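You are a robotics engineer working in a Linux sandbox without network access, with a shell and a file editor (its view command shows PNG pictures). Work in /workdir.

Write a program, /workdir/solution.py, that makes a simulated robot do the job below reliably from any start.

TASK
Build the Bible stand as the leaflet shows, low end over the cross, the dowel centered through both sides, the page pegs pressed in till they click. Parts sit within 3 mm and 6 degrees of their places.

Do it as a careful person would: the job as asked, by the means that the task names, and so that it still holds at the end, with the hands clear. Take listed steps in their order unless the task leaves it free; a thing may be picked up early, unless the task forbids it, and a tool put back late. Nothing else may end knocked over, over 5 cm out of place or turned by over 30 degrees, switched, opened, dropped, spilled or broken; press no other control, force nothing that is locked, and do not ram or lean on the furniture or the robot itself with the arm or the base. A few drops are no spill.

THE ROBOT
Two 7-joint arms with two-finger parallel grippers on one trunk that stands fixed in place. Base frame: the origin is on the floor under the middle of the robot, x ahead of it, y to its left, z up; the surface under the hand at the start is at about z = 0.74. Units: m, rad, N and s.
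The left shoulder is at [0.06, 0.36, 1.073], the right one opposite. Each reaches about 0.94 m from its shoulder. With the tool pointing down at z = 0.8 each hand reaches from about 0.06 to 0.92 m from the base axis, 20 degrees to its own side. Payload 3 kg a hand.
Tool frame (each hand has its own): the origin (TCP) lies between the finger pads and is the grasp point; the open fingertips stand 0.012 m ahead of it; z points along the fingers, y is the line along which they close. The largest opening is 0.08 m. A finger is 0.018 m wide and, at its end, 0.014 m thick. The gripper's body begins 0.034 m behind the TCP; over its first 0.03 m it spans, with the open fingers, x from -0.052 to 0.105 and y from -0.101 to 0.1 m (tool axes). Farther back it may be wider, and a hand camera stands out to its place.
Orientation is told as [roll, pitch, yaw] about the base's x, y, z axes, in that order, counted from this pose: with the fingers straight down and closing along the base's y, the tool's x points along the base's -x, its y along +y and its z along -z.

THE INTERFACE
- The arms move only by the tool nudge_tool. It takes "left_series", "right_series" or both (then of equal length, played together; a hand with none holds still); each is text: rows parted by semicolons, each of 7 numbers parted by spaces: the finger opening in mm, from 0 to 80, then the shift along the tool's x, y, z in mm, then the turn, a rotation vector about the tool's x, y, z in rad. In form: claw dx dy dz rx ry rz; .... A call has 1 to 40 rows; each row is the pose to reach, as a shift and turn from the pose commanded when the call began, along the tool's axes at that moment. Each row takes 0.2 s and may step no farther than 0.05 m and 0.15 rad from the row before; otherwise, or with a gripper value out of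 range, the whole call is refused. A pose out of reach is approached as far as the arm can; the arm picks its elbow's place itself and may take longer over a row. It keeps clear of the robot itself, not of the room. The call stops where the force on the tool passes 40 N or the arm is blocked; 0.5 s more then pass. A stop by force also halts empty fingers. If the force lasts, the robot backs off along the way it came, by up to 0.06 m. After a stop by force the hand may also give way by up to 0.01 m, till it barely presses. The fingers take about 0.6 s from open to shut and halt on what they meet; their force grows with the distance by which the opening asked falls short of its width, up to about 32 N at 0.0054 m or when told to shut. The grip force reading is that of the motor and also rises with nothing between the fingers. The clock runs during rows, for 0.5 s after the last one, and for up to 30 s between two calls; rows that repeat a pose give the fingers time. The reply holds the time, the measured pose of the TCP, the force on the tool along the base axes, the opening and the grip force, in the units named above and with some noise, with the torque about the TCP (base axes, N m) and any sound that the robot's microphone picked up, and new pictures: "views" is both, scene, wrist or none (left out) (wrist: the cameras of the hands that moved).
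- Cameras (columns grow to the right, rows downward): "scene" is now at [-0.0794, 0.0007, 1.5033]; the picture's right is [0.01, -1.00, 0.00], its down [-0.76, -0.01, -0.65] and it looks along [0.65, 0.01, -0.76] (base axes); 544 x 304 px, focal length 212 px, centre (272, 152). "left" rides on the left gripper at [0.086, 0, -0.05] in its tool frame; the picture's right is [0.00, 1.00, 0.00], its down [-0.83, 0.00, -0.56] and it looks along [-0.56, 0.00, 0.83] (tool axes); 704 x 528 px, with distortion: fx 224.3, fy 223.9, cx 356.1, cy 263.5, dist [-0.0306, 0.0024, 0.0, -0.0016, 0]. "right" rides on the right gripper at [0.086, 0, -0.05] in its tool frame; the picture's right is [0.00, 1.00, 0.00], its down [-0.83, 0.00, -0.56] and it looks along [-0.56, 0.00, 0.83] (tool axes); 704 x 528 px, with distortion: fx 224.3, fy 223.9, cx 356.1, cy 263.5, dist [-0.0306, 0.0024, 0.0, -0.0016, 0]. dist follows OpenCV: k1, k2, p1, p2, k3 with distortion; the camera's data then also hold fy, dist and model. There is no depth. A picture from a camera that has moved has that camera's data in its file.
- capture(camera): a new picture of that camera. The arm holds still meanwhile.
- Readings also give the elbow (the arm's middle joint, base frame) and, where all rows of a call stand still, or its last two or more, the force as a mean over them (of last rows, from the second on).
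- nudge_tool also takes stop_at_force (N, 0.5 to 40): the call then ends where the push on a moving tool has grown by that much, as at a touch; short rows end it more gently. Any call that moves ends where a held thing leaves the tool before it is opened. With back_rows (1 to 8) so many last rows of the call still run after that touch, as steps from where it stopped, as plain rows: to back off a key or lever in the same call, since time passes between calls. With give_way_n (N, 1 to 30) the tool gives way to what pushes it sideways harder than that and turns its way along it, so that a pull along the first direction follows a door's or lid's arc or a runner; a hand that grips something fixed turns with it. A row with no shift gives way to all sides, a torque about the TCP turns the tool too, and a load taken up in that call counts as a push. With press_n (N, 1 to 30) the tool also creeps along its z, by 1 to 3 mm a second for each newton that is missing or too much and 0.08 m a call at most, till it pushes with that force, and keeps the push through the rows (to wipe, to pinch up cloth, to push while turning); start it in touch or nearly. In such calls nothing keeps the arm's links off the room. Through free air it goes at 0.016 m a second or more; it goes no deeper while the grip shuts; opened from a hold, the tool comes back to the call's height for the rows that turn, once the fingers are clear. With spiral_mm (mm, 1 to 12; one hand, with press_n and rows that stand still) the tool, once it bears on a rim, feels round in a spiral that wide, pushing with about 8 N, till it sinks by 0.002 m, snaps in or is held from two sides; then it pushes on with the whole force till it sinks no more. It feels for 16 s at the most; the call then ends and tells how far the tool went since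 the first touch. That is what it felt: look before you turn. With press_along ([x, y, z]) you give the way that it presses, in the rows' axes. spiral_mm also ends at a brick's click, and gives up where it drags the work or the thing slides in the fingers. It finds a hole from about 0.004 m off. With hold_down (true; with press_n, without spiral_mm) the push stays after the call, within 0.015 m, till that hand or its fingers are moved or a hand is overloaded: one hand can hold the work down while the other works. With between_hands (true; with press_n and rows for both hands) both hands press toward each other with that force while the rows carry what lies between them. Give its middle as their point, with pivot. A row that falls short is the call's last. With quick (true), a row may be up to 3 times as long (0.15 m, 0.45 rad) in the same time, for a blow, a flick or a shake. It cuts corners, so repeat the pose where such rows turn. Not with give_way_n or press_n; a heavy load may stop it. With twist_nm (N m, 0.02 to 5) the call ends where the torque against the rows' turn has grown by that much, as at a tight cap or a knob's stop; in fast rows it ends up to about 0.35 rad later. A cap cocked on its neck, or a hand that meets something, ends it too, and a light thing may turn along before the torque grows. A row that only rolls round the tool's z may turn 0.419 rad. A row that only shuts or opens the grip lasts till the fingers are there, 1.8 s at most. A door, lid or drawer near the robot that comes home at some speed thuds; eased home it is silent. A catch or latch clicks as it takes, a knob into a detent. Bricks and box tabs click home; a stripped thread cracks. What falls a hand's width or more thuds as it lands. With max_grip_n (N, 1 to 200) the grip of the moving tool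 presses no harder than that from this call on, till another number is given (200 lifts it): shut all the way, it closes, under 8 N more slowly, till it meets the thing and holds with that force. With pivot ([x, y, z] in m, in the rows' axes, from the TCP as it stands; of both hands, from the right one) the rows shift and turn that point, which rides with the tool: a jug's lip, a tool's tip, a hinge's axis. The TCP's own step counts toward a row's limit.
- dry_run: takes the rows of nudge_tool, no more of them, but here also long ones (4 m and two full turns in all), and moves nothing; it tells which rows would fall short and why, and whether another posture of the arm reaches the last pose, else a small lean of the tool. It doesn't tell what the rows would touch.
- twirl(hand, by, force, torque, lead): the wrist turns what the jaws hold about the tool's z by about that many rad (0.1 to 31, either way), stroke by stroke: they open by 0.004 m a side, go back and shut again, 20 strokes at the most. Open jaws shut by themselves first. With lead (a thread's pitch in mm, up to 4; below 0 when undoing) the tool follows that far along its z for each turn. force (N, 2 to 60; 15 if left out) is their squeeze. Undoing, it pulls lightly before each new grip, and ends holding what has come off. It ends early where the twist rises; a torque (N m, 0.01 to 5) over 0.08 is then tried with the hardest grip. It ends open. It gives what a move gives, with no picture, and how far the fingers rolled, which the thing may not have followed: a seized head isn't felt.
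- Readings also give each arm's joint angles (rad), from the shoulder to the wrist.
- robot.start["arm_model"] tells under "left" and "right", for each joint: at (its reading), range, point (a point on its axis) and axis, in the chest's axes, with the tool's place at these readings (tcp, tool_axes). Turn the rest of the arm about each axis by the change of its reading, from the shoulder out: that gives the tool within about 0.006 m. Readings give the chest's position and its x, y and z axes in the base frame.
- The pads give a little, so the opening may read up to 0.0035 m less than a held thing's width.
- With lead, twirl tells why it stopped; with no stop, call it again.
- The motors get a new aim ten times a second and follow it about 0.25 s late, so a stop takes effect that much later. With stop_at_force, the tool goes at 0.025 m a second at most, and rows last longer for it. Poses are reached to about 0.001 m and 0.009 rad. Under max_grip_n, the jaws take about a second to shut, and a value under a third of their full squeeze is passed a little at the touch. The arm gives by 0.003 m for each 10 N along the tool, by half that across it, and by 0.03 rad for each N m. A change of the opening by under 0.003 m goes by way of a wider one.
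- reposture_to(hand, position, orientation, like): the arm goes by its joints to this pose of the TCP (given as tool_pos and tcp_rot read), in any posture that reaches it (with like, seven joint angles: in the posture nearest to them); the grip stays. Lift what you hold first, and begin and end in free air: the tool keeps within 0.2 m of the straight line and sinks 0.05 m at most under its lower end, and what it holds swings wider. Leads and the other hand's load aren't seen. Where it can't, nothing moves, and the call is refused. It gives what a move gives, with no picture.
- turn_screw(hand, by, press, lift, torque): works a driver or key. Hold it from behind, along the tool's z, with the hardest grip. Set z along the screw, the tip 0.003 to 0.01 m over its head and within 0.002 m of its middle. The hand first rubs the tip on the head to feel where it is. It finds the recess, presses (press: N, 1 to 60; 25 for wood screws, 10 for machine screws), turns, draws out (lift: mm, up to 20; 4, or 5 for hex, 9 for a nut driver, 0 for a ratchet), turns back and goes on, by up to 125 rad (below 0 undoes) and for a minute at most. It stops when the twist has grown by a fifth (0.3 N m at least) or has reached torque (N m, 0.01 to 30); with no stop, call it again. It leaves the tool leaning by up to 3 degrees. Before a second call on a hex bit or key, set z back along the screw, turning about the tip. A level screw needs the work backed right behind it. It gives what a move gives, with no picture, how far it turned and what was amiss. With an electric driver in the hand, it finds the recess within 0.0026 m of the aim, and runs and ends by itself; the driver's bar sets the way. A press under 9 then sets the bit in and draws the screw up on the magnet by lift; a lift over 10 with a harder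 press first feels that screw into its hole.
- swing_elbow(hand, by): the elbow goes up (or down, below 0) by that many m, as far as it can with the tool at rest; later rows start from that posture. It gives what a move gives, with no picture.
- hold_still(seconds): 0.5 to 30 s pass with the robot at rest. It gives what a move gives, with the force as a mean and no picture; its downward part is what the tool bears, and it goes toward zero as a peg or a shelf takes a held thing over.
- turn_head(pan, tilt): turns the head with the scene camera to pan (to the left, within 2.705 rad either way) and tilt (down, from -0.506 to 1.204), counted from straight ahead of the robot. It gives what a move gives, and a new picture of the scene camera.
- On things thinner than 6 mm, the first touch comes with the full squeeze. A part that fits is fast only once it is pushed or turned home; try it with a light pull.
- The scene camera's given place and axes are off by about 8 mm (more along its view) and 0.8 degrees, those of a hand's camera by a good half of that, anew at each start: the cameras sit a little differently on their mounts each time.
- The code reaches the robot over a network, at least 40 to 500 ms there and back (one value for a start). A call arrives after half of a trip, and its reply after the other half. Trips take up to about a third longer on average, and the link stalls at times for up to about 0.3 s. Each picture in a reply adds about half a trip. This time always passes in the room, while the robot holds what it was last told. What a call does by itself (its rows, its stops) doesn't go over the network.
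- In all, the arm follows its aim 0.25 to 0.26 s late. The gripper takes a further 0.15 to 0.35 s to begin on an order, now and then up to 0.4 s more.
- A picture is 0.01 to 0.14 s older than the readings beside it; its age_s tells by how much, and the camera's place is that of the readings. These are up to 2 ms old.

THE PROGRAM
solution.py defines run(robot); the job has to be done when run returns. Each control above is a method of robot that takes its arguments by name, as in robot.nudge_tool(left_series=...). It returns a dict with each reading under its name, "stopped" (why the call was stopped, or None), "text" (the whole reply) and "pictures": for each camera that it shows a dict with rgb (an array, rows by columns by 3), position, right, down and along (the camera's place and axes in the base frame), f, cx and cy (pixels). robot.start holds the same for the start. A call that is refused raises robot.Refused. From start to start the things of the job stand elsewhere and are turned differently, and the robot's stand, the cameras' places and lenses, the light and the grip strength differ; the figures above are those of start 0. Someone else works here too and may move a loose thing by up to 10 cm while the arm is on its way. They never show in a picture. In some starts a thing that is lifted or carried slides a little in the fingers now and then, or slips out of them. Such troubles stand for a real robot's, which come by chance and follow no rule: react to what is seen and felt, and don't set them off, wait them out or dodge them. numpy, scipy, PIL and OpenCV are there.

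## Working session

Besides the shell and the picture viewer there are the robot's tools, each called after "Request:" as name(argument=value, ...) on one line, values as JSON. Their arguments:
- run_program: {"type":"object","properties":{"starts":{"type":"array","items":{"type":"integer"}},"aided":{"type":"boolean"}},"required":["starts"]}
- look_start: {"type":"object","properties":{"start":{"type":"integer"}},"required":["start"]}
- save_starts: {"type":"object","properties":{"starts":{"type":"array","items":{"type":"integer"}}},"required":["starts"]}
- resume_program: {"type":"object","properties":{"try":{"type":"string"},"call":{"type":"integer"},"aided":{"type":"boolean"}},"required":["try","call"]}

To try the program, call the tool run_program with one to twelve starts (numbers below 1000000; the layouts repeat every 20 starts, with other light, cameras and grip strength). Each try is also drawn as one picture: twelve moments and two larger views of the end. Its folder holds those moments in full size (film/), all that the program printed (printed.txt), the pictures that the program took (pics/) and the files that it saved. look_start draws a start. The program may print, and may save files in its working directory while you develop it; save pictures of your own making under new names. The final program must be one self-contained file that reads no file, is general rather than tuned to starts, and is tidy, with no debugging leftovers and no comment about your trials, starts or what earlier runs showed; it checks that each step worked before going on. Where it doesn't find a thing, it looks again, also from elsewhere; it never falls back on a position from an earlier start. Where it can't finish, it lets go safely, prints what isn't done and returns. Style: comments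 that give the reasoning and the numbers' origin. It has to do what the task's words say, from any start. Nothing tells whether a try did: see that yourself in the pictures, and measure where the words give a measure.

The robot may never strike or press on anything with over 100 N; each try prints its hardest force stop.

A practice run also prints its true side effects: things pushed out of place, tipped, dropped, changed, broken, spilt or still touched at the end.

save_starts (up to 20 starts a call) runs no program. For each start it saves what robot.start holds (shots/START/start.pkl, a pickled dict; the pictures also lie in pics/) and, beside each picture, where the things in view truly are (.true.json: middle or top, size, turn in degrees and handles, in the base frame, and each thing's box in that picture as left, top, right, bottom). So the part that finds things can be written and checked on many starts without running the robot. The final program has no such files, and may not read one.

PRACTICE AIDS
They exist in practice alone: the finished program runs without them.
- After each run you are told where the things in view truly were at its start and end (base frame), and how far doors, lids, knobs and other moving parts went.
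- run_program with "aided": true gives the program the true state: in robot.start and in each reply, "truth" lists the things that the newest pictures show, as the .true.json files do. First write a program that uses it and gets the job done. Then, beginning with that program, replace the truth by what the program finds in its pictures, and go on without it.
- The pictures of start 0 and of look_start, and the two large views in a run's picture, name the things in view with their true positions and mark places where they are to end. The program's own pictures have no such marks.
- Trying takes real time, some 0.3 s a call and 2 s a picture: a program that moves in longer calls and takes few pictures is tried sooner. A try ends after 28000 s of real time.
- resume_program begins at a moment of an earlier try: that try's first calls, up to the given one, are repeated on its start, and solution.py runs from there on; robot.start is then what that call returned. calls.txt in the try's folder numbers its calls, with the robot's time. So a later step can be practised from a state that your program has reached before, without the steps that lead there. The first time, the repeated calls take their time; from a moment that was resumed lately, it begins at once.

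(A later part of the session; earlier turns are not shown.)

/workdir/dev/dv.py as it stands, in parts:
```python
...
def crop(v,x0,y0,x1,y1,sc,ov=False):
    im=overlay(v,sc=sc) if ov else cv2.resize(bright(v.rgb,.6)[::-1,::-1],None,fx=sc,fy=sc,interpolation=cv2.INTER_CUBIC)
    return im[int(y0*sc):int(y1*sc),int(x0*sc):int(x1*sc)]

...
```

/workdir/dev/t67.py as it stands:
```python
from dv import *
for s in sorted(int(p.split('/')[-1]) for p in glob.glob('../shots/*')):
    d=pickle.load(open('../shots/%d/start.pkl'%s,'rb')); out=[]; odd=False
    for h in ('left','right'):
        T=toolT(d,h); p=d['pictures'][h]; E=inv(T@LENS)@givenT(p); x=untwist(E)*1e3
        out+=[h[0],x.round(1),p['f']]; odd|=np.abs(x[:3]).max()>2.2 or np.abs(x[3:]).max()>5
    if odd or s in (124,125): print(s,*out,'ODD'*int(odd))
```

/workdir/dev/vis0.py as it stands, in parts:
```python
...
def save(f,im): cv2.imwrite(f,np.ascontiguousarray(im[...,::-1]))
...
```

```bash
cd /workdir/dev; python3 t67.py
```

```text
10 l [ 0.7 -0.3  2.6 -0.7  1.4  0.7] 224.3 r [-1.8  0.1 -0.8 -1.1  1.9 -0.4] 224.3 ODD
11 l [-0.4  0.1  2.3 -0.1  0.4 -0.9] 224.3 r [ 1.4  0.1 -0.4  0.   0.4 -1. ] 224.3 ODD
124 l [ 0.  -0.   0.4 -0.1  0.5  0.1] 224.3 r [-0.1 -0.8 -1.   1.1  0.4 -0.2] 224.3 
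125 l [-0.1  0.3  0.6  1.1  0.3  0. ] 224.3 r [ 0.9 -1.4 -1.5  0.9  0.4  0.1] 224.3 
147 l [-0.1 -0.2  2.9  1.8  1.6 -0.9] 224.3 r [-0.3  1.   0.2  1.6  1.5 -1.1] 224.3 ODD
```

Request:
run_program(starts=[123,124,147,125,126,127,128,129,130,131,132,133])

```text
start 123: the program ran to its end; ended at 758 s after 441 calls; force stops 0; side effects: none; picture: runs/034_start123/film.png
truly, at the start (base frame, m): stand plinth middle [0.568, -0.067, 0.751], turned -86.0 degrees; sloped stand side middle [0.596, -0.233, 0.815], turned -104.0 degrees; sloped stand side middle [0.587, -0.27, 0.815], turned -104.0 degrees; notched rail middle [0.562, 0.082, 0.76], turned 2.0 degrees; notched rail middle [0.561, 0.116, 0.76], turned 2.0 degrees; notched rail middle [0.56, 0.15, 0.76], turned 2.0 degrees; book ledge middle [0.558, 0.184, 0.772], turned 2.0 degrees; long dowel middle [0.408, 0.002, 0.757], turned -97.0 degrees; page peg middle [0.478, -0.213, 0.757], turned -165.0 degrees; page peg middle [0.421, -0.295, 0.757], turned 121.0 degrees; rail holder middle [0.56, 0.133, 0.746], turned 2.0 degrees; side holder middle [0.591, -0.252, 0.748], turned -14.0 degrees; dowel rest middle [0.401, -0.055, 0.748], turned -97.0 degrees; green highlighter barrel middle [0.457, -0.483, 0.783], turned -99.0 degrees; orange highlighter barrel middle [0.515, -0.483, 0.783], turned -78.0 degrees; purple highlighter barrel middle [0.573, -0.483, 0.783], turned -84.0 degrees
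truly, at the end (base frame, m): stand plinth middle [0.568, -0.066, 0.751], turned -86.0 degrees; sloped stand side middle [0.564, -0.001, 0.818], turned -86.0 degrees; sloped stand side middle [0.572, -0.131, 0.818], turned -86.0 degrees; notched rail middle [0.55, -0.067, 0.815], turned -86.0 degrees; notched rail middle [0.588, -0.064, 0.838], turned -86.0 degrees; notched rail middle [0.625, -0.062, 0.861], turned -86.0 degrees; book ledge middle [0.51, -0.07, 0.803], turned -86.0 degrees; long dowel middle [0.604, -0.064, 0.795], turned -86.0 degrees; page peg middle [0.512, -0.11, 0.838], turned -168.0 degrees; page peg middle [0.507, -0.03, 0.838], turned 120.0 degrees; green highlighter barrel middle [0.457, -0.483, 0.783], turned -99.0 degrees; orange highlighter barrel middle [0.515, -0.483, 0.783], turned -78.0 degrees; blue ink cartridge middle [0.462, -0.595, 0.782], turned -90.0 degrees; purple highlighter barrel middle [0.573, -0.483, 0.783], turned -84.0 degrees; purple ink cartridge middle [0.462, -0.637, 0.782], turned -90.0 degrees; blue highlighter barrel middle [0.631, -0.483, 0.783], turned -87.0 degrees
truly, parts that move: light switch rocker turns from -7 (shut) to 7 (open) degrees: 7 at the start, 7 to 7 on the way, 7 at the end
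The stand is built.

start 124: the program ran to its end; ended at 889 s after 443 calls; force stops 0; side effects: none; picture: runs/034_start124/film.png
truly, at the start (base frame, m): stand plinth middle [0.59, 0.079, 0.751], turned -87.0 degrees; sloped stand side middle [0.54, -0.125, 0.815], turned -86.0 degrees; sloped stand side middle [0.542, -0.163, 0.815], turned -86.0 degrees; notched rail middle [0.497, 0.257, 0.76], turned 1.0 degrees; notched rail middle [0.496, 0.291, 0.76], turned 1.0 degrees; notched rail middle [0.496, 0.325, 0.76], turned 1.0 degrees; book ledge middle [0.496, 0.359, 0.772], turned 1.0 degrees; long dowel middle [0.413, 0.053, 0.757], turned -86.0 degrees; page peg middle [0.525, -0.077, 0.757], turned 31.0 degrees; page peg middle [0.478, 0.075, 0.757], turned -167.0 degrees; side holder middle [0.541, -0.144, 0.748], turned 4.0 degrees; rail holder middle [0.496, 0.308, 0.746], turned 1.0 degrees; dowel rest middle [0.417, -0.005, 0.748], turned -86.0 degrees; orange highlighter barrel middle [0.515, -0.333, 0.783], turned -78.0 degrees; purple highlighter barrel middle [0.573, -0.333, 0.783], turned -84.0 degrees; green highlighter barrel middle [0.457, -0.333, 0.783], turned -99.0 degrees
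truly, at the end (base frame, m): stand plinth middle [0.59, 0.08, 0.751], turned -86.0 degrees; sloped stand side middle [0.587, 0.145, 0.818], turned -86.0 degrees; sloped stand side middle [0.595, 0.015, 0.818], turned -86.0 degrees; notched rail middle [0.573, 0.078, 0.815], turned -86.0 degrees; notched rail middle [0.611, 0.081, 0.838], turned -86.0 degrees; notched rail middle [0.649, 0.084, 0.861], turned -86.0 degrees; book ledge middle [0.533, 0.077, 0.803], turned -86.0 degrees; long dowel middle [0.627, 0.083, 0.795], turned -86.0 degrees; page peg middle [0.53, 0.116, 0.838], turned 21.0 degrees; page peg middle [0.535, 0.037, 0.838], turned 172.0 degrees; blue ink cartridge middle [0.462, -0.445, 0.782], turned -90.0 degrees; purple ink cartridge middle [0.462, -0.487, 0.782], turned -90.0 degrees; green highlighter barrel middle [0.457, -0.333, 0.783], turned -99.0 degrees; orange ink cartridge middle [0.462, -0.529, 0.782], turned -90.0 degrees; orange highlighter barrel middle [0.515, -0.333, 0.783], turned -78.0 degrees; green ink cartridge middle [0.462, -0.571, 0.782], turned -90.0 degrees
truly, parts that move: light switch rocker turns from -7 (shut) to 7 (open) degrees: 7 at the start, 7 to 7 on the way, 7 at the end
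The stand is built.

start 147: the program ran to its end; ended at 912 s after 582 calls; force stops 0; side effects: none; picture: runs/034_start147/film.png
truly, at the start (base frame, m): stand plinth middle [0.564, -0.092, 0.751], turned -93.0 degrees; sloped stand side middle [0.444, -0.255, 0.815], turned -78.0 degrees; sloped stand side middle [0.452, -0.292, 0.815], turned -78.0 degrees; notched rail middle [0.516, 0.102, 0.76], turned -5.0 degrees; notched rail middle [0.519, 0.136, 0.76], turned -5.0 degrees; notched rail middle [0.522, 0.17, 0.76], turned -5.0 degrees; book ledge middle [0.525, 0.204, 0.772], turned -5.0 degrees; long dowel middle [0.437, -0.021, 0.757], turned -92.0 degrees; page peg middle [0.39, 0.047, 0.757], turned -94.0 degrees; page peg middle [0.558, -0.236, 0.757], turned 134.0 degrees; rail holder middle [0.521, 0.153, 0.746], turned -5.0 degrees; bible stand leaflet middle [0.762, -0.142, 0.873], turned -90.0 degrees; side holder middle [0.448, -0.274, 0.748], turned 12.0 degrees; dowel rest middle [0.435, -0.078, 0.748], turned -92.0 degrees; purple highlighter barrel middle [0.573, -0.483, 0.783], turned -84.0 degrees; blue highlighter barrel middle [0.631, -0.483, 0.783], turned -87.0 degrees
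truly, at the end (base frame, m): stand plinth middle [0.564, -0.092, 0.751], turned -93.0 degrees; sloped stand side middle [0.567, -0.027, 0.818], turned -93.0 degrees; sloped stand side middle [0.56, -0.157, 0.818], turned -93.0 degrees; notched rail middle [0.545, -0.091, 0.815], turned -93.0 degrees; notched rail middle [0.583, -0.092, 0.838], turned -93.0 degrees; notched rail middle [0.621, -0.094, 0.861], turned -93.0 degrees; book ledge middle [0.505, -0.088, 0.803], turned -93.0 degrees; long dowel middle [0.599, -0.094, 0.795], turned -93.0 degrees; page peg middle [0.507, -0.048, 0.838], turned -96.0 degrees; page peg middle [0.503, -0.128, 0.838], turned 93.0 degrees; green highlighter barrel middle [0.457, -0.483, 0.783], turned -99.0 degrees; orange highlighter barrel middle [0.515, -0.483, 0.783], turned -78.0 degrees; blue ink cartridge middle [0.462, -0.595, 0.782], turned -90.0 degrees; purple highlighter barrel middle [0.573, -0.483, 0.783], turned -84.0 degrees; side holder middle [0.448, -0.274, 0.748], turned 12.0 degrees; purple ink cartridge middle [0.462, -0.637, 0.782], turned -90.0 degrees
At the top rail: the rail slipped out of the fingers.
The stand is built.

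start 125: the program ran to its end; ended at 1185 s after 539 calls; force stops 0; side effects: none; picture: runs/034_start125/film.png
truly, at the start (base frame, m): stand plinth middle [0.471, -0.061, 0.751], turned -100.0 degrees; sloped stand side middle [0.477, -0.256, 0.815], turned -117.0 degrees; sloped stand side middle [0.459, -0.29, 0.815], turned -117.0 degrees; notched rail middle [0.461, 0.091, 0.76], turned -5.0 degrees; notched rail middle [0.463, 0.125, 0.76], turned -5.0 degrees; notched rail middle [0.466, 0.158, 0.76], turned -5.0 degrees; book ledge middle [0.469, 0.192, 0.772], turned -5.0 degrees; long dowel middle [0.307, -0.047, 0.757], turned -95.0 degrees; page peg middle [0.38, -0.219, 0.757], turned -110.0 degrees; bible stand leaflet middle [0.692, -0.069, 0.873], turned -90.0 degrees; side holder middle [0.468, -0.273, 0.748], turned -27.0 degrees; light switch rocker middle [0.784, 0.0, 1.193], turned to 7.0 degrees (shut -7.0, open 7.0); door lever middle [0.822, 0.412, 1.021], turned to -0.0 degrees (shut 0.0, open 40.0); rail holder middle [0.465, 0.142, 0.746], turned -5.0 degrees; blue highlighter barrel middle [0.531, -0.483, 0.783], turned -87.0 degrees; purple highlighter barrel middle [0.473, -0.483, 0.783], turned -84.0 degrees
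truly, at the end (base frame, m): stand plinth middle [0.471, -0.061, 0.751], turned -100.0 degrees; sloped stand side middle [0.482, 0.003, 0.818], turned -100.0 degrees; sloped stand side middle [0.46, -0.125, 0.818], turned -100.0 degrees; notched rail middle [0.453, -0.058, 0.815], turned -100.0 degrees; notched rail middle [0.491, -0.065, 0.838], turned -100.0 degrees; notched rail middle [0.528, -0.071, 0.861], turned -100.0 degrees; book ledge middle [0.414, -0.051, 0.803], turned -100.0 degrees; long dowel middle [0.507, -0.068, 0.795], turned -100.0 degrees; page peg middle [0.421, -0.012, 0.838], turned -70.0 degrees; page peg middle [0.407, -0.091, 0.838], turned -114.0 degrees; orange highlighter barrel middle [0.415, -0.483, 0.783], turned -78.0 degrees; green highlighter barrel middle [0.357, -0.483, 0.783], turned -99.0 degrees; purple highlighter barrel middle [0.473, -0.483, 0.783], turned -84.0 degrees; blue highlighter barrel middle [0.531, -0.483, 0.783], turned -87.0 degrees; blue ink cartridge middle [0.362, -0.595, 0.782], turned -90.0 degrees; purple ink cartridge middle [0.362, -0.637, 0.782], turned -90.0 degrees
truly, parts that move: light switch rocker turns from -7 (shut) to 7 (open) degrees: 7 at the start, 7 to 7 on the way, 7 at the end; door lever turns from 0 (shut) to 40 (open) degrees: -0 at the start, -0 to -0 on the way, -0 at the end
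At the right side: the side slipped out of the fingers.
At the left peg: the peg cannot be set in as it is held.
The stand is built.

start 126: the program ran to its end; ended at 1361 s after 726 calls; force stops 0; side effects: none; picture: runs/034_start126/film.png
truly, at the start (base frame, m): stand plinth middle [0.527, -0.063, 0.751], turned -83.0 degrees; sloped stand side middle [0.57, -0.267, 0.815], turned -86.0 degrees; sloped stand side middle [0.572, -0.305, 0.815], turned -86.0 degrees; notched rail middle [0.51, 0.099, 0.76], turned -7.0 degrees; notched rail middle [0.514, 0.132, 0.76], turned -7.0 degrees; notched rail middle [0.518, 0.166, 0.76], turned -7.0 degrees; book ledge middle [0.522, 0.2, 0.772], turned -7.0 degrees; long dowel middle [0.357, -0.1, 0.757], turned -78.0 degrees; page peg middle [0.371, 0.104, 0.757], turned -106.0 degrees; page peg middle [0.599, -0.21, 0.757], turned 151.0 degrees; side holder middle [0.571, -0.286, 0.748], turned 4.0 degrees; bible stand leaflet middle [0.739, -0.014, 0.873], turned -89.0 degrees; dowel rest middle [0.369, -0.156, 0.748], turned -78.0 degrees; door lever middle [0.872, 0.412, 1.021], turned to -0.0 degrees (shut 0.0, open 40.0); blue highlighter barrel middle [0.581, -0.483, 0.783], turned -87.0 degrees; purple highlighter barrel middle [0.523, -0.483, 0.783], turned -84.0 degrees
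truly, at the end (base frame, m): stand plinth middle [0.527, -0.061, 0.751], turned -83.0 degrees; sloped stand side middle [0.519, 0.003, 0.818], turned -83.0 degrees; sloped stand side middle [0.535, -0.126, 0.818], turned -83.0 degrees; notched rail middle [0.51, -0.063, 0.815], turned -83.0 degrees; notched rail middle [0.585, -0.054, 0.861], turned -83.0 degrees; notched rail middle [0.547, -0.059, 0.838], turned -83.0 degrees; book ledge middle [0.469, -0.068, 0.803], turned -83.0 degrees; long dowel middle [0.563, -0.056, 0.795], turned -83.0 degrees; page peg middle [0.465, -0.028, 0.838], turned -104.0 degrees; page peg middle [0.474, -0.107, 0.838], turned 101.0 degrees; green highlighter barrel middle [0.407, -0.483, 0.783], turned -99.0 degrees; orange highlighter barrel middle [0.465, -0.483, 0.783], turned -78.0 degrees; purple highlighter barrel middle [0.523, -0.483, 0.783], turned -84.0 degrees; blue ink cartridge middle [0.412, -0.595, 0.782], turned -90.0 degrees; blue highlighter barrel middle [0.581, -0.483, 0.783], turned -87.0 degrees; purple ink cartridge middle [0.412, -0.637, 0.782], turned -90.0 degrees
truly, parts that move: door lever turns from 0 (shut) to 40 (open) degrees: -0 at the start, -0 to -0 on the way, -0 at the end
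At the middle rail: the rail slipped out of the fingers.
At the middle rail: the fingers do not get to the rail.
At the middle rail: the fingers do not get to the rail.
The stand is built.

start 127: the program ran to its end; ended at 1369 s after 678 calls; force stops 0; side effects: none; picture: runs/034_start127/film.png
truly, at the start (base frame, m): stand plinth middle [0.564, -0.092, 0.751], turned -93.0 degrees; sloped stand side middle [0.444, -0.255, 0.815], turned -78.0 degrees; sloped stand side middle [0.452, -0.292, 0.815], turned -78.0 degrees; notched rail middle [0.516, 0.102, 0.76], turned -5.0 degrees; notched rail middle [0.519, 0.136, 0.76], turned -5.0 degrees; notched rail middle [0.522, 0.17, 0.76], turned -5.0 degrees; book ledge middle [0.525, 0.204, 0.772], turned -5.0 degrees; long dowel middle [0.437, -0.021, 0.757], turned -92.0 degrees; page peg middle [0.39, 0.047, 0.757], turned -94.0 degrees; page peg middle [0.558, -0.236, 0.757], turned 134.0 degrees; blue highlighter barrel middle [0.631, -0.483, 0.783], turned -87.0 degrees; purple highlighter barrel middle [0.573, -0.483, 0.783], turned -84.0 degrees; rail holder middle [0.521, 0.153, 0.746], turned -5.0 degrees; bible stand leaflet middle [0.762, -0.142, 0.873], turned -90.0 degrees; orange highlighter barrel middle [0.515, -0.483, 0.783], turned -78.0 degrees; side holder middle [0.448, -0.274, 0.748], turned 12.0 degrees
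truly, at the end (base frame, m): stand plinth middle [0.565, -0.09, 0.751], turned -93.0 degrees; sloped stand side middle [0.569, -0.025, 0.818], turned -93.0 degrees; sloped stand side middle [0.562, -0.155, 0.818], turned -93.0 degrees; notched rail middle [0.547, -0.089, 0.815], turned -93.0 degrees; notched rail middle [0.623, -0.093, 0.861], turned -93.0 degrees; notched rail middle [0.585, -0.091, 0.838], turned -93.0 degrees; book ledge middle [0.507, -0.086, 0.803], turned -93.0 degrees; long dowel middle [0.601, -0.091, 0.795], turned -93.0 degrees; page peg middle [0.51, -0.046, 0.838], turned -100.0 degrees; page peg middle [0.505, -0.126, 0.838], turned 73.0 degrees; green highlighter barrel middle [0.457, -0.483, 0.783], turned -99.0 degrees; orange highlighter barrel middle [0.515, -0.483, 0.783], turned -78.0 degrees; blue ink cartridge middle [0.462, -0.595, 0.782], turned -90.0 degrees; purple highlighter barrel middle [0.573, -0.483, 0.783], turned -84.0 degrees; side holder middle [0.448, -0.274, 0.748], turned 12.0 degrees; purple ink cartridge middle [0.462, -0.637, 0.782], turned -90.0 degrees
truly, parts that move: light switch rocker turns from -7 (shut) to 7 (open) degrees: 7 at the start, 7 to 7 on the way, 7 at the end
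At the middle rail: the rail slipped out of the fingers.
At the middle rail: the fingers do not get to the rail.
The stand is built.

start 128: the program ran to its end; ended at 814 s after 431 calls; force stops 0; side effects: none; picture: runs/034_start128/film.png
truly, at the start (base frame, m): stand plinth middle [0.565, -0.057, 0.751], turned -99.0 degrees; sloped stand side middle [0.542, -0.221, 0.815], turned -107.0 degrees; sloped stand side middle [0.531, -0.257, 0.815], turned -107.0 degrees; notched rail middle [0.542, 0.086, 0.76], turned 0.0 degrees; notched rail middle [0.513, 0.228, 0.755], turned 176.0 degrees; notched rail middle [0.542, 0.154, 0.76], turned 0.0 degrees; book ledge middle [0.542, 0.188, 0.772], turned 0.0 degrees; long dowel middle [0.404, -0.019, 0.757], turned -91.0 degrees; page peg middle [0.396, -0.262, 0.757], turned 90.0 degrees; page peg middle [0.642, -0.336, 0.757], turned 149.0 degrees; side holder middle [0.536, -0.239, 0.748], turned -17.0 degrees; rail holder middle [0.542, 0.137, 0.746], turned 0.0 degrees; door lever middle [0.922, 0.411, 1.021], turned to -0.0 degrees (shut 0.0, open 40.0); orange highlighter barrel middle [0.515, -0.483, 0.783], turned -78.0 degrees; purple highlighter barrel middle [0.573, -0.483, 0.783], turned -84.0 degrees; green highlighter barrel middle [0.457, -0.483, 0.783], turned -99.0 degrees
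truly, at the end (base frame, m): stand plinth middle [0.566, -0.057, 0.751], turned -99.0 degrees; sloped stand side middle [0.576, 0.007, 0.818], turned -99.0 degrees; sloped stand side middle [0.556, -0.121, 0.818], turned -99.0 degrees; notched rail middle [0.548, -0.054, 0.815], turned -99.0 degrees; notched rail middle [0.623, -0.066, 0.861], turned 81.0 degrees; notched rail middle [0.586, -0.06, 0.838], turned -99.0 degrees; book ledge middle [0.509, -0.048, 0.803], turned -99.0 degrees; long dowel middle [0.601, -0.063, 0.795], turned -99.0 degrees; page peg middle [0.502, -0.088, 0.838], turned 92.0 degrees; page peg middle [0.515, -0.009, 0.838], turned 143.0 degrees; green highlighter barrel middle [0.457, -0.483, 0.783], turned -99.0 degrees; orange highlighter barrel middle [0.515, -0.483, 0.783], turned -78.0 degrees; blue ink cartridge middle [0.462, -0.595, 0.782], turned -90.0 degrees; purple highlighter barrel middle [0.573, -0.483, 0.783], turned -84.0 degrees; purple ink cartridge middle [0.462, -0.637, 0.782], turned -90.0 degrees; blue highlighter barrel middle [0.631, -0.483, 0.783], turned -87.0 degrees
truly, parts that move: door lever turns from 0 (shut) to 40 (open) degrees: -0 at the start, -0 to -0 on the way, -0 at the end; light switch rocker turns from -7 (shut) to 7 (open) degrees: 7 at the start, 7 to 7 on the way, 7 at the end
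The stand is built.

start 129: the program ran to its end; ended at 797 s after 412 calls; force stops 0; side effects: none; picture: runs/034_start129/film.png
truly, at the start (base frame, m): stand plinth middle [0.516, -0.009, 0.751], turned -94.0 degrees; sloped stand side middle [0.497, -0.168, 0.815], turned -95.0 degrees; sloped stand side middle [0.493, -0.206, 0.815], turned -95.0 degrees; notched rail middle [0.536, 0.203, 0.76], turned -5.0 degrees; notched rail middle [0.539, 0.237, 0.76], turned -5.0 degrees; notched rail middle [0.542, 0.271, 0.76], turned -5.0 degrees; book ledge middle [0.545, 0.305, 0.772], turned -5.0 degrees; long dowel middle [0.387, 0.072, 0.757], turned -90.0 degrees; page peg middle [0.558, 0.149, 0.757], turned 50.0 degrees; page peg middle [0.333, 0.147, 0.757], turned -125.0 degrees; bible stand leaflet middle [0.716, -0.074, 0.873], turned -89.0 degrees; side holder middle [0.495, -0.187, 0.748], turned -5.0 degrees; rail holder middle [0.54, 0.254, 0.746], turned -5.0 degrees; dowel rest middle [0.387, 0.015, 0.748], turned -90.0 degrees; blue highlighter barrel middle [0.581, -0.383, 0.783], turned -87.0 degrees; purple highlighter barrel middle [0.523, -0.383, 0.783], turned -84.0 degrees
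truly, at the end (base frame, m): stand plinth middle [0.516, -0.008, 0.751], turned -94.0 degrees; sloped stand side middle [0.521, 0.057, 0.818], turned -94.0 degrees; sloped stand side middle [0.512, -0.073, 0.818], turned -93.0 degrees; notched rail middle [0.499, -0.007, 0.815], turned -94.0 degrees; notched rail middle [0.537, -0.009, 0.838], turned -94.0 degrees; notched rail middle [0.575, -0.012, 0.861], turned -94.0 degrees; book ledge middle [0.459, -0.005, 0.803], turned -94.0 degrees; long dowel middle [0.552, -0.01, 0.795], turned -94.0 degrees; page peg middle [0.456, -0.045, 0.838], turned 116.0 degrees; page peg middle [0.461, 0.035, 0.838], turned -123.0 degrees; green highlighter barrel middle [0.407, -0.383, 0.783], turned -99.0 degrees; blue ink cartridge middle [0.412, -0.495, 0.782], turned -90.0 degrees; orange highlighter barrel middle [0.465, -0.383, 0.783], turned -78.0 degrees; purple ink cartridge middle [0.412, -0.537, 0.782], turned -90.0 degrees; purple highlighter barrel middle [0.523, -0.383, 0.783], turned -84.0 degrees; orange ink cartridge middle [0.412, -0.579, 0.782], turned -90.0 degrees
The stand is built.

start 130: the program ran to its end; ended at 983 s after 444 calls; force stops 0; side effects: none; picture: runs/034_start130/film.png
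truly, at the start (base frame, m): stand plinth middle [0.633, -0.008, 0.751], turned -87.0 degrees; sloped stand side middle [0.617, -0.209, 0.815], turned -74.0 degrees; sloped stand side middle [0.627, -0.246, 0.815], turned -74.0 degrees; notched rail middle [0.614, 0.136, 0.76], turned 6.0 degrees; notched rail middle [0.611, 0.17, 0.76], turned 6.0 degrees; notched rail middle [0.608, 0.204, 0.76], turned 6.0 degrees; book ledge middle [0.604, 0.238, 0.772], turned 6.0 degrees; long dowel middle [0.483, -0.037, 0.757], turned -94.0 degrees; page peg middle [0.558, -0.135, 0.757], turned -136.0 degrees; page peg middle [0.667, -0.135, 0.757], turned -98.0 degrees; rail holder middle [0.609, 0.187, 0.746], turned 6.0 degrees; dowel rest middle [0.48, -0.095, 0.748], turned -94.0 degrees; side holder middle [0.622, -0.227, 0.748], turned 16.0 degrees; green highlighter barrel middle [0.507, -0.433, 0.783], turned -99.0 degrees; orange highlighter barrel middle [0.565, -0.433, 0.783], turned -78.0 degrees; purple highlighter barrel middle [0.623, -0.433, 0.783], turned -84.0 degrees
truly, at the end (base frame, m): stand plinth middle [0.633, -0.008, 0.751], turned -87.0 degrees; sloped stand side middle [0.63, 0.057, 0.818], turned -87.0 degrees; sloped stand side middle [0.636, -0.073, 0.818], turned -87.0 degrees; notched rail middle [0.616, -0.009, 0.815], turned -87.0 degrees; notched rail middle [0.653, -0.006, 0.838], turned -87.0 degrees; notched rail middle [0.691, -0.004, 0.861], turned -87.0 degrees; book ledge middle [0.576, -0.01, 0.803], turned -87.0 degrees; long dowel middle [0.669, -0.005, 0.795], turned -87.0 degrees; page peg middle [0.574, 0.03, 0.838], turned -36.0 degrees; page peg middle [0.577, -0.05, 0.838], turned -166.0 degrees; green highlighter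 barrel middle [0.507, -0.433, 0.783], turned -99.0 degrees; blue ink cartridge middle [0.512, -0.545, 0.782], turned -90.0 degrees; orange highlighter barrel middle [0.565, -0.433, 0.783], turned -78.0 degrees; purple ink cartridge middle [0.512, -0.587, 0.782], turned -90.0 degrees; purple highlighter barrel middle [0.623, -0.433, 0.783], turned -84.0 degrees; orange ink cartridge middle [0.512, -0.629, 0.782], turned -90.0 degrees
truly, parts that move: light switch rocker turns from -7 (shut) to 7 (open) degrees: 7 at the start, 7 to 7 on the way, 7 at the end
The stand is built.

start 131: the program ran to its end; ended at 809 s after 432 calls; force stops 0; side effects: none; picture: runs/034_start131/film.png
truly, at the start (base frame, m): stand plinth middle [0.62, -0.106, 0.751], turned -82.0 degrees; sloped stand side middle [0.625, -0.269, 0.815], turned -79.0 degrees; sloped stand side middle [0.632, -0.306, 0.815], turned -79.0 degrees; notched rail middle [0.608, 0.106, 0.76], turned -2.0 degrees; notched rail middle [0.609, 0.14, 0.76], turned -2.0 degrees; notched rail middle [0.61, 0.174, 0.76], turned -2.0 degrees; book ledge middle [0.612, 0.208, 0.772], turned -2.0 degrees; long dowel middle [0.479, -0.051, 0.757], turned -100.0 degrees; page peg middle [0.432, 0.104, 0.757], turned 43.0 degrees; page peg middle [0.5, -0.266, 0.757], turned -129.0 degrees; side holder middle [0.628, -0.288, 0.748], turned 11.0 degrees; rail holder middle [0.61, 0.157, 0.746], turned -2.0 degrees; purple highlighter barrel middle [0.623, -0.483, 0.783], turned -84.0 degrees; orange highlighter barrel middle [0.565, -0.483, 0.783], turned -78.0 degrees; blue highlighter barrel middle [0.681, -0.483, 0.783], turned -87.0 degrees; green highlighter barrel middle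 [0.507, -0.483, 0.783], turned -99.0 degrees
truly, at the end (base frame, m): stand plinth middle [0.62, -0.106, 0.751], turned -82.0 degrees; sloped stand side middle [0.611, -0.041, 0.818], turned -82.0 degrees; sloped stand side middle [0.628, -0.17, 0.818], turned -82.0 degrees; notched rail middle [0.602, -0.108, 0.815], turned -82.0 degrees; notched rail middle [0.64, -0.104, 0.838], turned -83.0 degrees; notched rail middle [0.677, -0.098, 0.861], turned -82.0 degrees; book ledge middle [0.562, -0.113, 0.803], turned -82.0 degrees; long dowel middle [0.656, -0.101, 0.795], turned -82.0 degrees; page peg middle [0.557, -0.073, 0.838], turned 45.0 degrees; page peg middle [0.567, -0.153, 0.838], turned -126.0 degrees; green highlighter barrel middle [0.507, -0.483, 0.783], turned -99.0 degrees; orange highlighter barrel middle [0.565, -0.483, 0.783], turned -78.0 degrees; blue ink cartridge middle [0.512, -0.595, 0.782], turned -90.0 degrees; purple highlighter barrel middle [0.623, -0.483, 0.783], turned -84.0 degrees; purple ink cartridge middle [0.512, -0.637, 0.782], turned -90.0 degrees; orange ink cartridge middle [0.512, -0.679, 0.782], turned -90.0 degrees
truly, parts that move: light switch rocker turns from -7 (shut) to 7 (open) degrees: 7 at the start, 7 to 7 on the way, 7 at the end
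The stand is built.

start 132: the program ran to its end; ended at 1026 s after 656 calls; force stops 0; side effects: none; picture: runs/034_start132/film.png
truly, at the start (base frame, m): stand plinth middle [0.482, 0.022, 0.751], turned -93.0 degrees; sloped stand side middle [0.449, -0.19, 0.815], turned -85.0 degrees; sloped stand side middle [0.453, -0.228, 0.815], turned -85.0 degrees; notched rail middle [0.49, 0.183, 0.76], turned -1.0 degrees; notched rail middle [0.473, 0.332, 0.755], turned -4.0 degrees; notched rail middle [0.491, 0.251, 0.76], turned -1.0 degrees; book ledge middle [0.492, 0.285, 0.772], turned -1.0 degrees; long dowel middle [0.338, 0.081, 0.757], turned -90.0 degrees; bible stand leaflet middle [0.691, -0.05, 0.873], turned -91.0 degrees; door lever middle [0.822, 0.511, 1.021], turned to -0.0 degrees (shut 0.0, open 40.0); side holder middle [0.451, -0.209, 0.748], turned 5.0 degrees; blue highlighter barrel middle [0.531, -0.383, 0.783], turned -87.0 degrees; purple highlighter barrel middle [0.473, -0.383, 0.783], turned -84.0 degrees; rail holder middle [0.491, 0.234, 0.746], turned -1.0 degrees; orange highlighter barrel middle [0.415, -0.383, 0.783], turned -78.0 degrees; green highlighter barrel middle [0.357, -0.383, 0.783], turned -99.0 degrees
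truly, at the end (base frame, m): stand plinth middle [0.482, 0.024, 0.751], turned -93.0 degrees; sloped stand side middle [0.485, 0.089, 0.818], turned -93.0 degrees; sloped stand side middle [0.479, -0.041, 0.818], turned -93.0 degrees; notched rail middle [0.464, 0.024, 0.815], turned -93.0 degrees; notched rail middle [0.501, 0.022, 0.838], turned -93.0 degrees; notched rail middle [0.539, 0.021, 0.861], turned -93.0 degrees; book ledge middle [0.424, 0.026, 0.803], turned -93.0 degrees; long dowel middle [0.518, 0.021, 0.795], turned -93.0 degrees; page peg middle [0.422, -0.014, 0.838], turned 177.0 degrees; page peg middle [0.426, 0.066, 0.838], turned -55.0 degrees; orange highlighter barrel middle [0.415, -0.383, 0.783], turned -78.0 degrees; green highlighter barrel middle [0.357, -0.383, 0.783], turned -99.0 degrees; blue ink cartridge middle [0.362, -0.495, 0.782], turned -90.0 degrees; purple highlighter barrel middle [0.473, -0.383, 0.783], turned -84.0 degrees; purple ink cartridge middle [0.362, -0.537, 0.782], turned -90.0 degrees; blue highlighter barrel middle [0.531, -0.383, 0.783], turned -87.0 degrees
truly, parts that move: door lever turns from 0 (shut) to 40 (open) degrees: -0 at the start, -0 to -0 on the way, -0 at the end
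At the middle rail: the rail slipped out of the fingers.
The stand is built.

start 133: the program ran to its end; ended at 831 s after 456 calls; force stops 0; side effects: none; picture: runs/034_start133/film.png
truly, at the start (base frame, m): stand plinth middle [0.489, 0.004, 0.751], turned -90.0 degrees; sloped stand side middle [0.454, -0.236, 0.815], turned -74.0 degrees; sloped stand side middle [0.465, -0.272, 0.815], turned -74.0 degrees; notched rail middle [0.453, 0.149, 0.76], turned 0.0 degrees; notched rail middle [0.453, 0.183, 0.76], turned 0.0 degrees; notched rail middle [0.453, 0.217, 0.76], turned 0.0 degrees; book ledge middle [0.453, 0.251, 0.772], turned 0.0 degrees; long dowel middle [0.359, 0.03, 0.757], turned -95.0 degrees; page peg middle [0.457, -0.152, 0.757], turned 162.0 degrees; page peg middle [0.287, 0.032, 0.757], turned -40.0 degrees; rail holder middle [0.453, 0.2, 0.746], turned 0.0 degrees; light switch rocker middle [0.783, 0.05, 1.193], turned to 7.0 degrees (shut -7.0, open 7.0); blue highlighter barrel middle [0.531, -0.433, 0.783], turned -87.0 degrees; side holder middle [0.459, -0.254, 0.748], turned 16.0 degrees; bible stand leaflet middle [0.686, -0.013, 0.873], turned -89.0 degrees; purple highlighter barrel middle [0.473, -0.433, 0.783], turned -84.0 degrees
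truly, at the end (base frame, m): stand plinth middle [0.489, 0.004, 0.751], turned -90.0 degrees; sloped stand side middle [0.489, 0.069, 0.818], turned -90.0 degrees; sloped stand side middle [0.489, -0.061, 0.818], turned -90.0 degrees; notched rail middle [0.471, 0.005, 0.815], turned -90.0 degrees; notched rail middle [0.509, 0.005, 0.838], turned -90.0 degrees; notched rail middle [0.547, 0.005, 0.861], turned -90.0 degrees; book ledge middle [0.431, 0.004, 0.803], turned -90.0 degrees; long dowel middle [0.525, 0.005, 0.795], turned -90.0 degrees; page peg middle [0.431, -0.036, 0.838], turned 104.0 degrees; page peg middle [0.431, 0.044, 0.838], turned -31.0 degrees; orange highlighter barrel middle [0.415, -0.433, 0.783], turned -78.0 degrees; green highlighter barrel middle [0.357, -0.433, 0.783], turned -99.0 degrees; purple highlighter barrel middle [0.473, -0.433, 0.783], turned -84.0 degrees; blue ink cartridge middle [0.362, -0.545, 0.782], turned -90.0 degrees; blue highlighter barrel middle [0.531, -0.433, 0.783], turned -87.0 degrees; purple ink cartridge middle [0.362, -0.587, 0.782], turned -90.0 degrees
truly, parts that move: light switch rocker turns from -7 (shut) to 7 (open) degrees: 7 at the start, 7 to 7 on the way, 7 at the end; door lever turns from 0 (shut) to 40 (open) degrees: -0 at the start, -0 to -0 on the way, -0 at the end
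The stand is built.
```

```bash
cd /workdir/dev; cp ../solution.py final_v2.py; cat meas.py; python3 meas.py <<'E'
123: 568 -66 751 -86; 564 -1 818 -86; 572 -131 818 -86; 550 -67 815 -86; 588 -64 838 -86; 625 -62 861 -86; 510 -70 803 -86; 604 -64 795 -86; 512 -110 838 -168; 507 -30 838 120
124: 590 80 751 -86; 587 145 818 -86; 595 15 818 -86; 573 78 815 -86; 611 81 838 -86; 649 84 861 -86; 533 77 803 -86; 627 83 795 -86; 530 116 838 21; 535 37 838 172
147: 564 -92 751 -93; 567 -27 818 -93; 560 -157 818 -93; 545 -91 815 -93; 583 -92 838 -93; 621 -94 861 -93; 505 -88 803 -93; 599 -94 795 -93; 507 -48 838 -96; 503 -128 838 93
125: 471 -61 751 -100; 482 3 818 -100; 460 -125 818 -100; 453 -58 815 -100; 491 -65 838 -100; 528 -71 861 -100; 414 -51 803 -100; 507 -68 795 -100; 421 -12 838 -70; 407 -91 838 -114
126: 527 -61 751 -83; 519 3 818 -83; 535 -126 818 -83; 510 -63 815 -83; 585 -54 861 -83; 547 -59 838 -83; 469 -68 803 -83; 563 -56 795 -83; 465 -28 838 -104; 474 -107 838 101
127: 565 -90 751 -93; 569 -25 818 -93; 562 -155 818 -93; 547 -89 815 -93; 623 -93 861 -93; 585 -91 838 -93; 507 -86 803 -93; 601 -91 795 -93; 510 -46 838 -100; 505 -126 838 73
128: 566 -57 751 -99; 576 7 818 -99; 556 -121 818 -99; 548 -54 815 -99; 623 -66 861 81; 586 -60 838 -99; 509 -48 803 -99; 601 -63 795 -99; 502 -88 838 92; 515 -9 838 143
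129: 516 -8 751 -94; 521 57 818 -94; 512 -73 818 -93; 499 -7 815 -94; 537 -9 838 -94; 575 -12 861 -94; 459 -5 803 -94; 552 -10 795 -94; 456 -45 838 116; 461 35 838 -123
130: 633 -8 751 -87; 630 57 818 -87; 636 -73 818 -87; 616 -9 815 -87; 653 -6 838 -87; 691 -4 861 -87; 576 -10 803 -87; 669 -5 795 -87; 574 30 838 -36; 577 -50 838 -166
131: 620 -106 751 -82; 611 -41 818 -82; 628 -170 818 -82; 602 -108 815 -82; 640 -104 838 -83; 677 -98 861 -82; 562 -113 803 -82; 656 -101 795 -82; 557 -73 838 45; 567 -153 838 -126
132: 482 24 751 -93; 485 89 818 -93; 479 -41 818 -93; 464 24 815 -93; 501 22 838 -93; 539 21 861 -93; 424 26 803 -93; 518 21 795 -93; 422 -14 838 177; 426 66 838 -55
133: 489 4 751 -90; 489 69 818 -90; 489 -61 818 -90; 471 5 815 -90; 509 5 838 -90; 547 5 861 -90; 431 4 803 -90; 525 5 795 -90; 431 -36 838 104; 431 44 838 -31
E
python3 - <<'E'
from PIL import Image, ImageDraw
import glob
S=[123,124,147,125,126,127,128,129,130,131,132,133]
out=Image.new('RGB',(4*480,3*400))
for k,s in enumerate(S):
    f=sorted(glob.glob('/workdir/runs/034_start%d/pics/*_left.png'%s))[-3]
    im=Image.open(f).rotate(180).crop((112,90,592,490)); ImageDraw.Draw(im).text((5,5),str(s),fill=(255,0,0)); out.paste(im,(k%4*480,k//4*400))
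out.save('/workdir/dev/a.png')
E
```

```text
import numpy as np,sys
from scipy.optimize import linear_sum_assignment as lsa
NOM={'s':[(0,65,818),(0,-65,818)],'r':[(-18,0,815),(20,0,838),(58,0,861)],'l':[(-58,0,803)],'d':[(36,0,795)],'p':[(-58,40,838),(-58,-40,838)]}
for line in sys.stdin:
    st,rest=line.split(':'); rows=[np.array(r.split(),float) for r in rest.split(';')]
    pl=rows[0]; a=np.radians(pl[3]+90); R=np.array([[np.cos(a),-np.sin(a),0],[np.sin(a),np.cos(a),0],[0,0,1]]); k=1; out=[]; ang=0
    for key,nom in NOM.items():
        got=np.array([r[:3] for r in rows[k:k+len(nom)]])
        if key!='p': ang=max(ang,*[abs((r[3]-pl[3]+(180 if key=='s' else 90))%(360 if key=='s' else 180)-(180 if key=='s' else 90)) for r in rows[k:k+len(nom)]])
        k+=len(nom); want=np.array(nom)@R.T+[pl[0],pl[1],0]; C=np.linalg.norm(got[:,None]-want,axis=2); out+=list(C[lsa(C)])
    print(st,' '.join('%.1f'%x for x in out),'worst %.1f mm, %.0f deg'%(max(out),ang))
123 0.6 0.6 0.3 0.6 0.9 0.1 0.5 0.9 0.4 worst 0.9 mm, 0 deg
124 1.5 0.5 1.2 1.1 1.1 1.4 1.2 0.7 1.0 worst 1.5 mm, 0 deg
147 0.4 0.6 1.0 1.4 1.4 1.4 1.0 1.6 1.3 worst 1.6 mm, 0 deg
125 0.3 0.3 0.3 0.6 0.1 0.1 0.9 0.5 0.7 worst 0.9 mm, 0 deg
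126 0.5 0.5 0.9 0.4 0.5 0.4 0.7 0.6 0.8 worst 0.9 mm, 0 deg
127 0.6 0.4 0.1 0.1 0.1 1.0 0.9 1.3 0.9 worst 1.3 mm, 0 deg
128 0.3 0.3 0.3 0.3 0.3 0.3 0.7 0.7 0.6 worst 0.7 mm, 0 deg
129 0.5 0.6 1.0 1.1 1.1 1.4 0.5 1.3 1.0 worst 1.4 mm, 1 deg
130 0.4 0.4 1.0 1.0 1.0 1.4 1.1 1.5 1.0 worst 1.5 mm, 0 deg
131 0.6 1.1 0.5 0.8 0.4 1.2 0.4 1.5 1.3 worst 1.5 mm, 1 deg
132 0.4 0.4 0.9 1.4 0.9 1.0 1.1 1.1 1.0 worst 1.4 mm, 0 deg
133 0.0 0.0 1.0 1.0 1.0 0.0 1.0 0.0 0.0 worst 1.0 mm, 0 deg
```

View /workdir/dev/a.png

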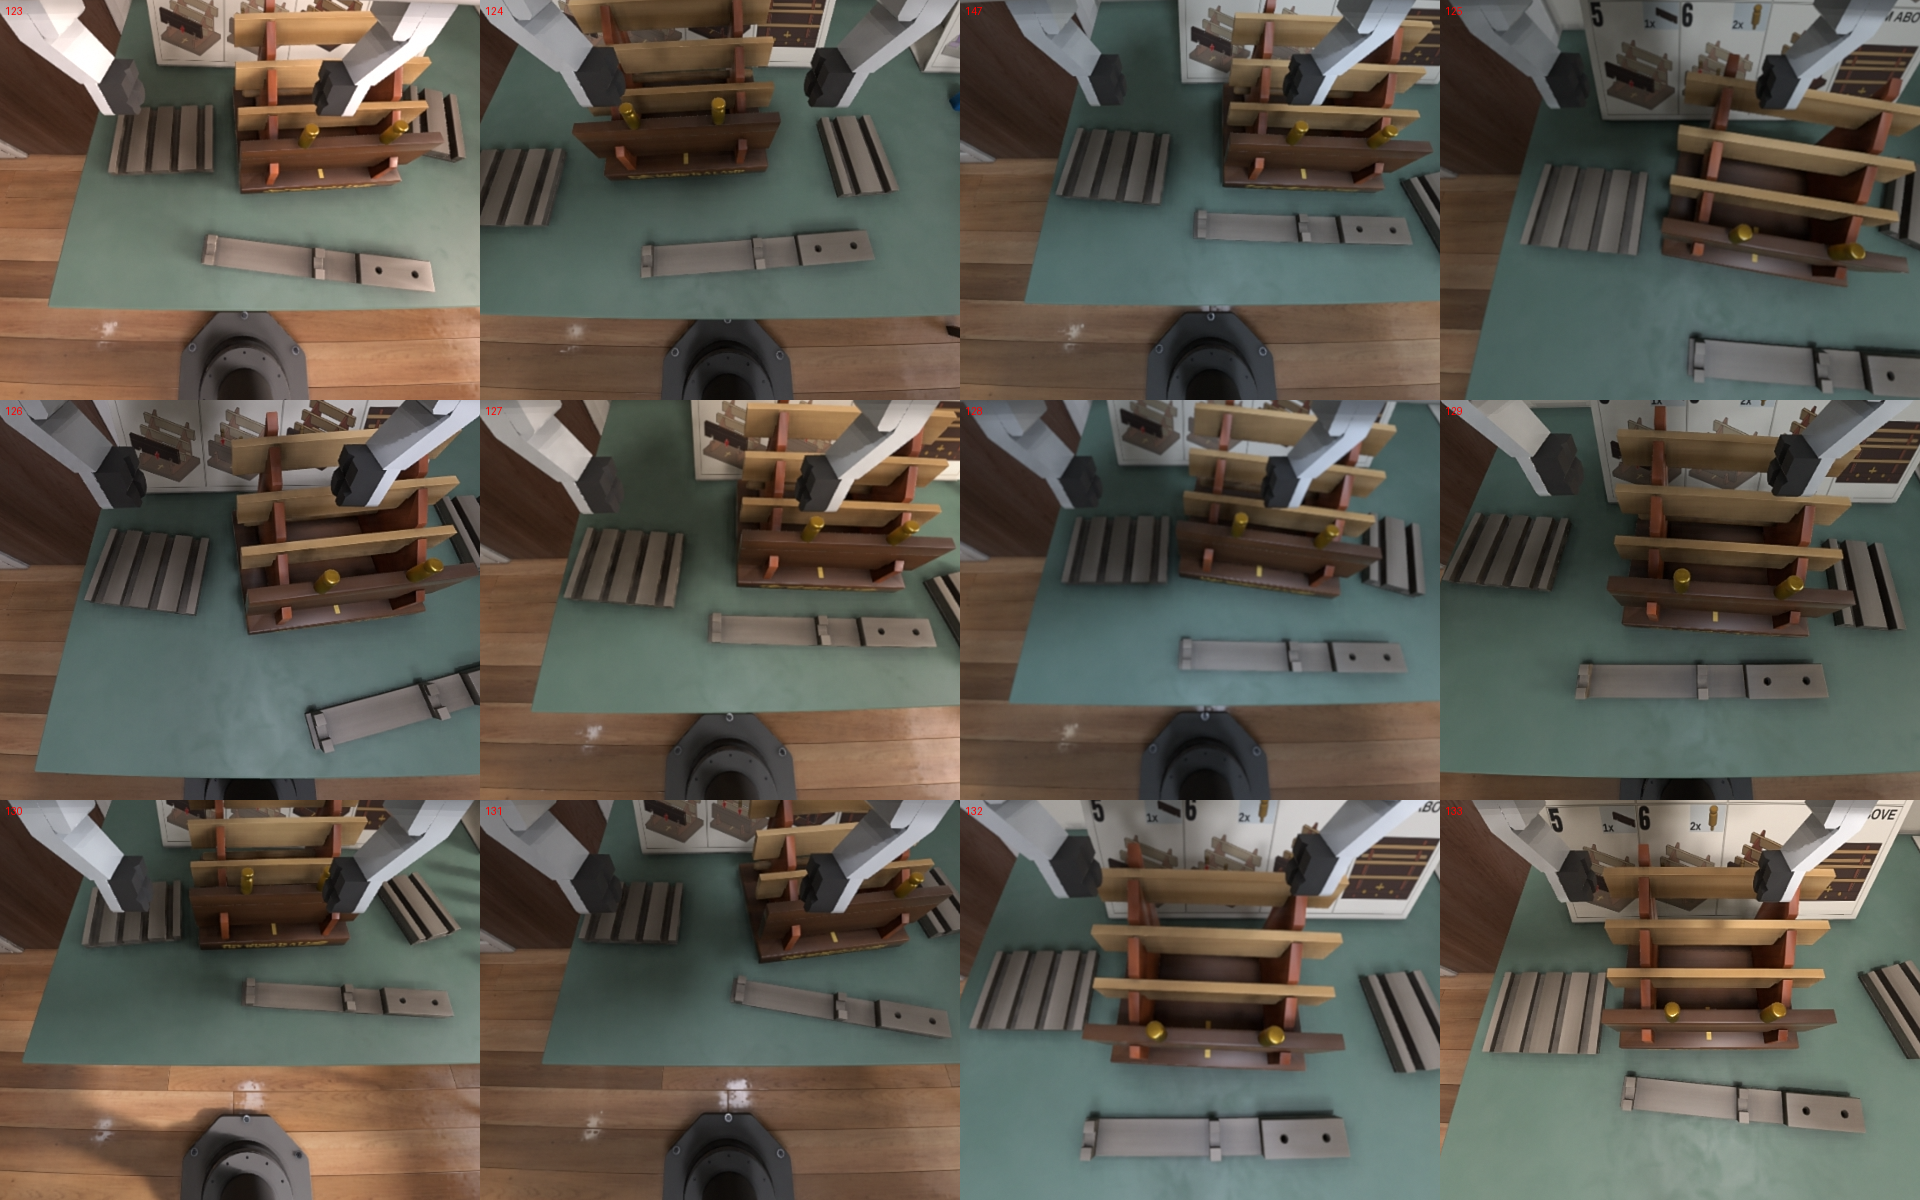

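```bash
cd /workdir; cmp solution.py runs/034_start133/solution.py && echo "same as tested"; grep -nE "open\(|pickle|imwrite|np\.save|np\.load|truth|Dev\.|TODO" solution.py; grep -n "^import\|^from\|print(" solution.py; sed -n 1,22p solution.py; grep -niE "start [0-9]|trial|earlier run" solution.py
```

```text
same as tested
7:import heapq
8:from functools import cache, cached_property
9:from itertools import product
11:import cv2
12:import numpy as np
13:from numpy.linalg import inv
14:from scipy.optimize import least_squares
15:from scipy.spatial.transform import Rotation
1980:                    print("The stand is built.")
1985:                print(f"At the {self.seat.name}: {trouble}.")
1987:        print("Not done: " + (", ".join(seat.name for seat in self.world.empty_seats()) or "the last check") + ".")
"""Builds the Bible stand: two sides, the dowel, three rails, the ledge and two pegs, in the leaflet's order.

The hands' cameras look the table over, and the kit's shapes are fitted to the edges in their pictures.
Each part is seen again before it is gripped, in the fingers over its seat, and in its seat with the hands off.
If any of this fails, the hands let go, the table is looked over anew, and the work goes on from what is seen.
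"""
import heapq
from functools import cache, cached_property
from itertools import product

import cv2
import numpy as np
from numpy.linalg import inv
from scipy.optimize import least_squares
from scipy.spatial.transform import Rotation

MM = 1e-3
DEG = np.pi / 180
TABLE = 0.74
X, Y, Z = np.eye(3)
```

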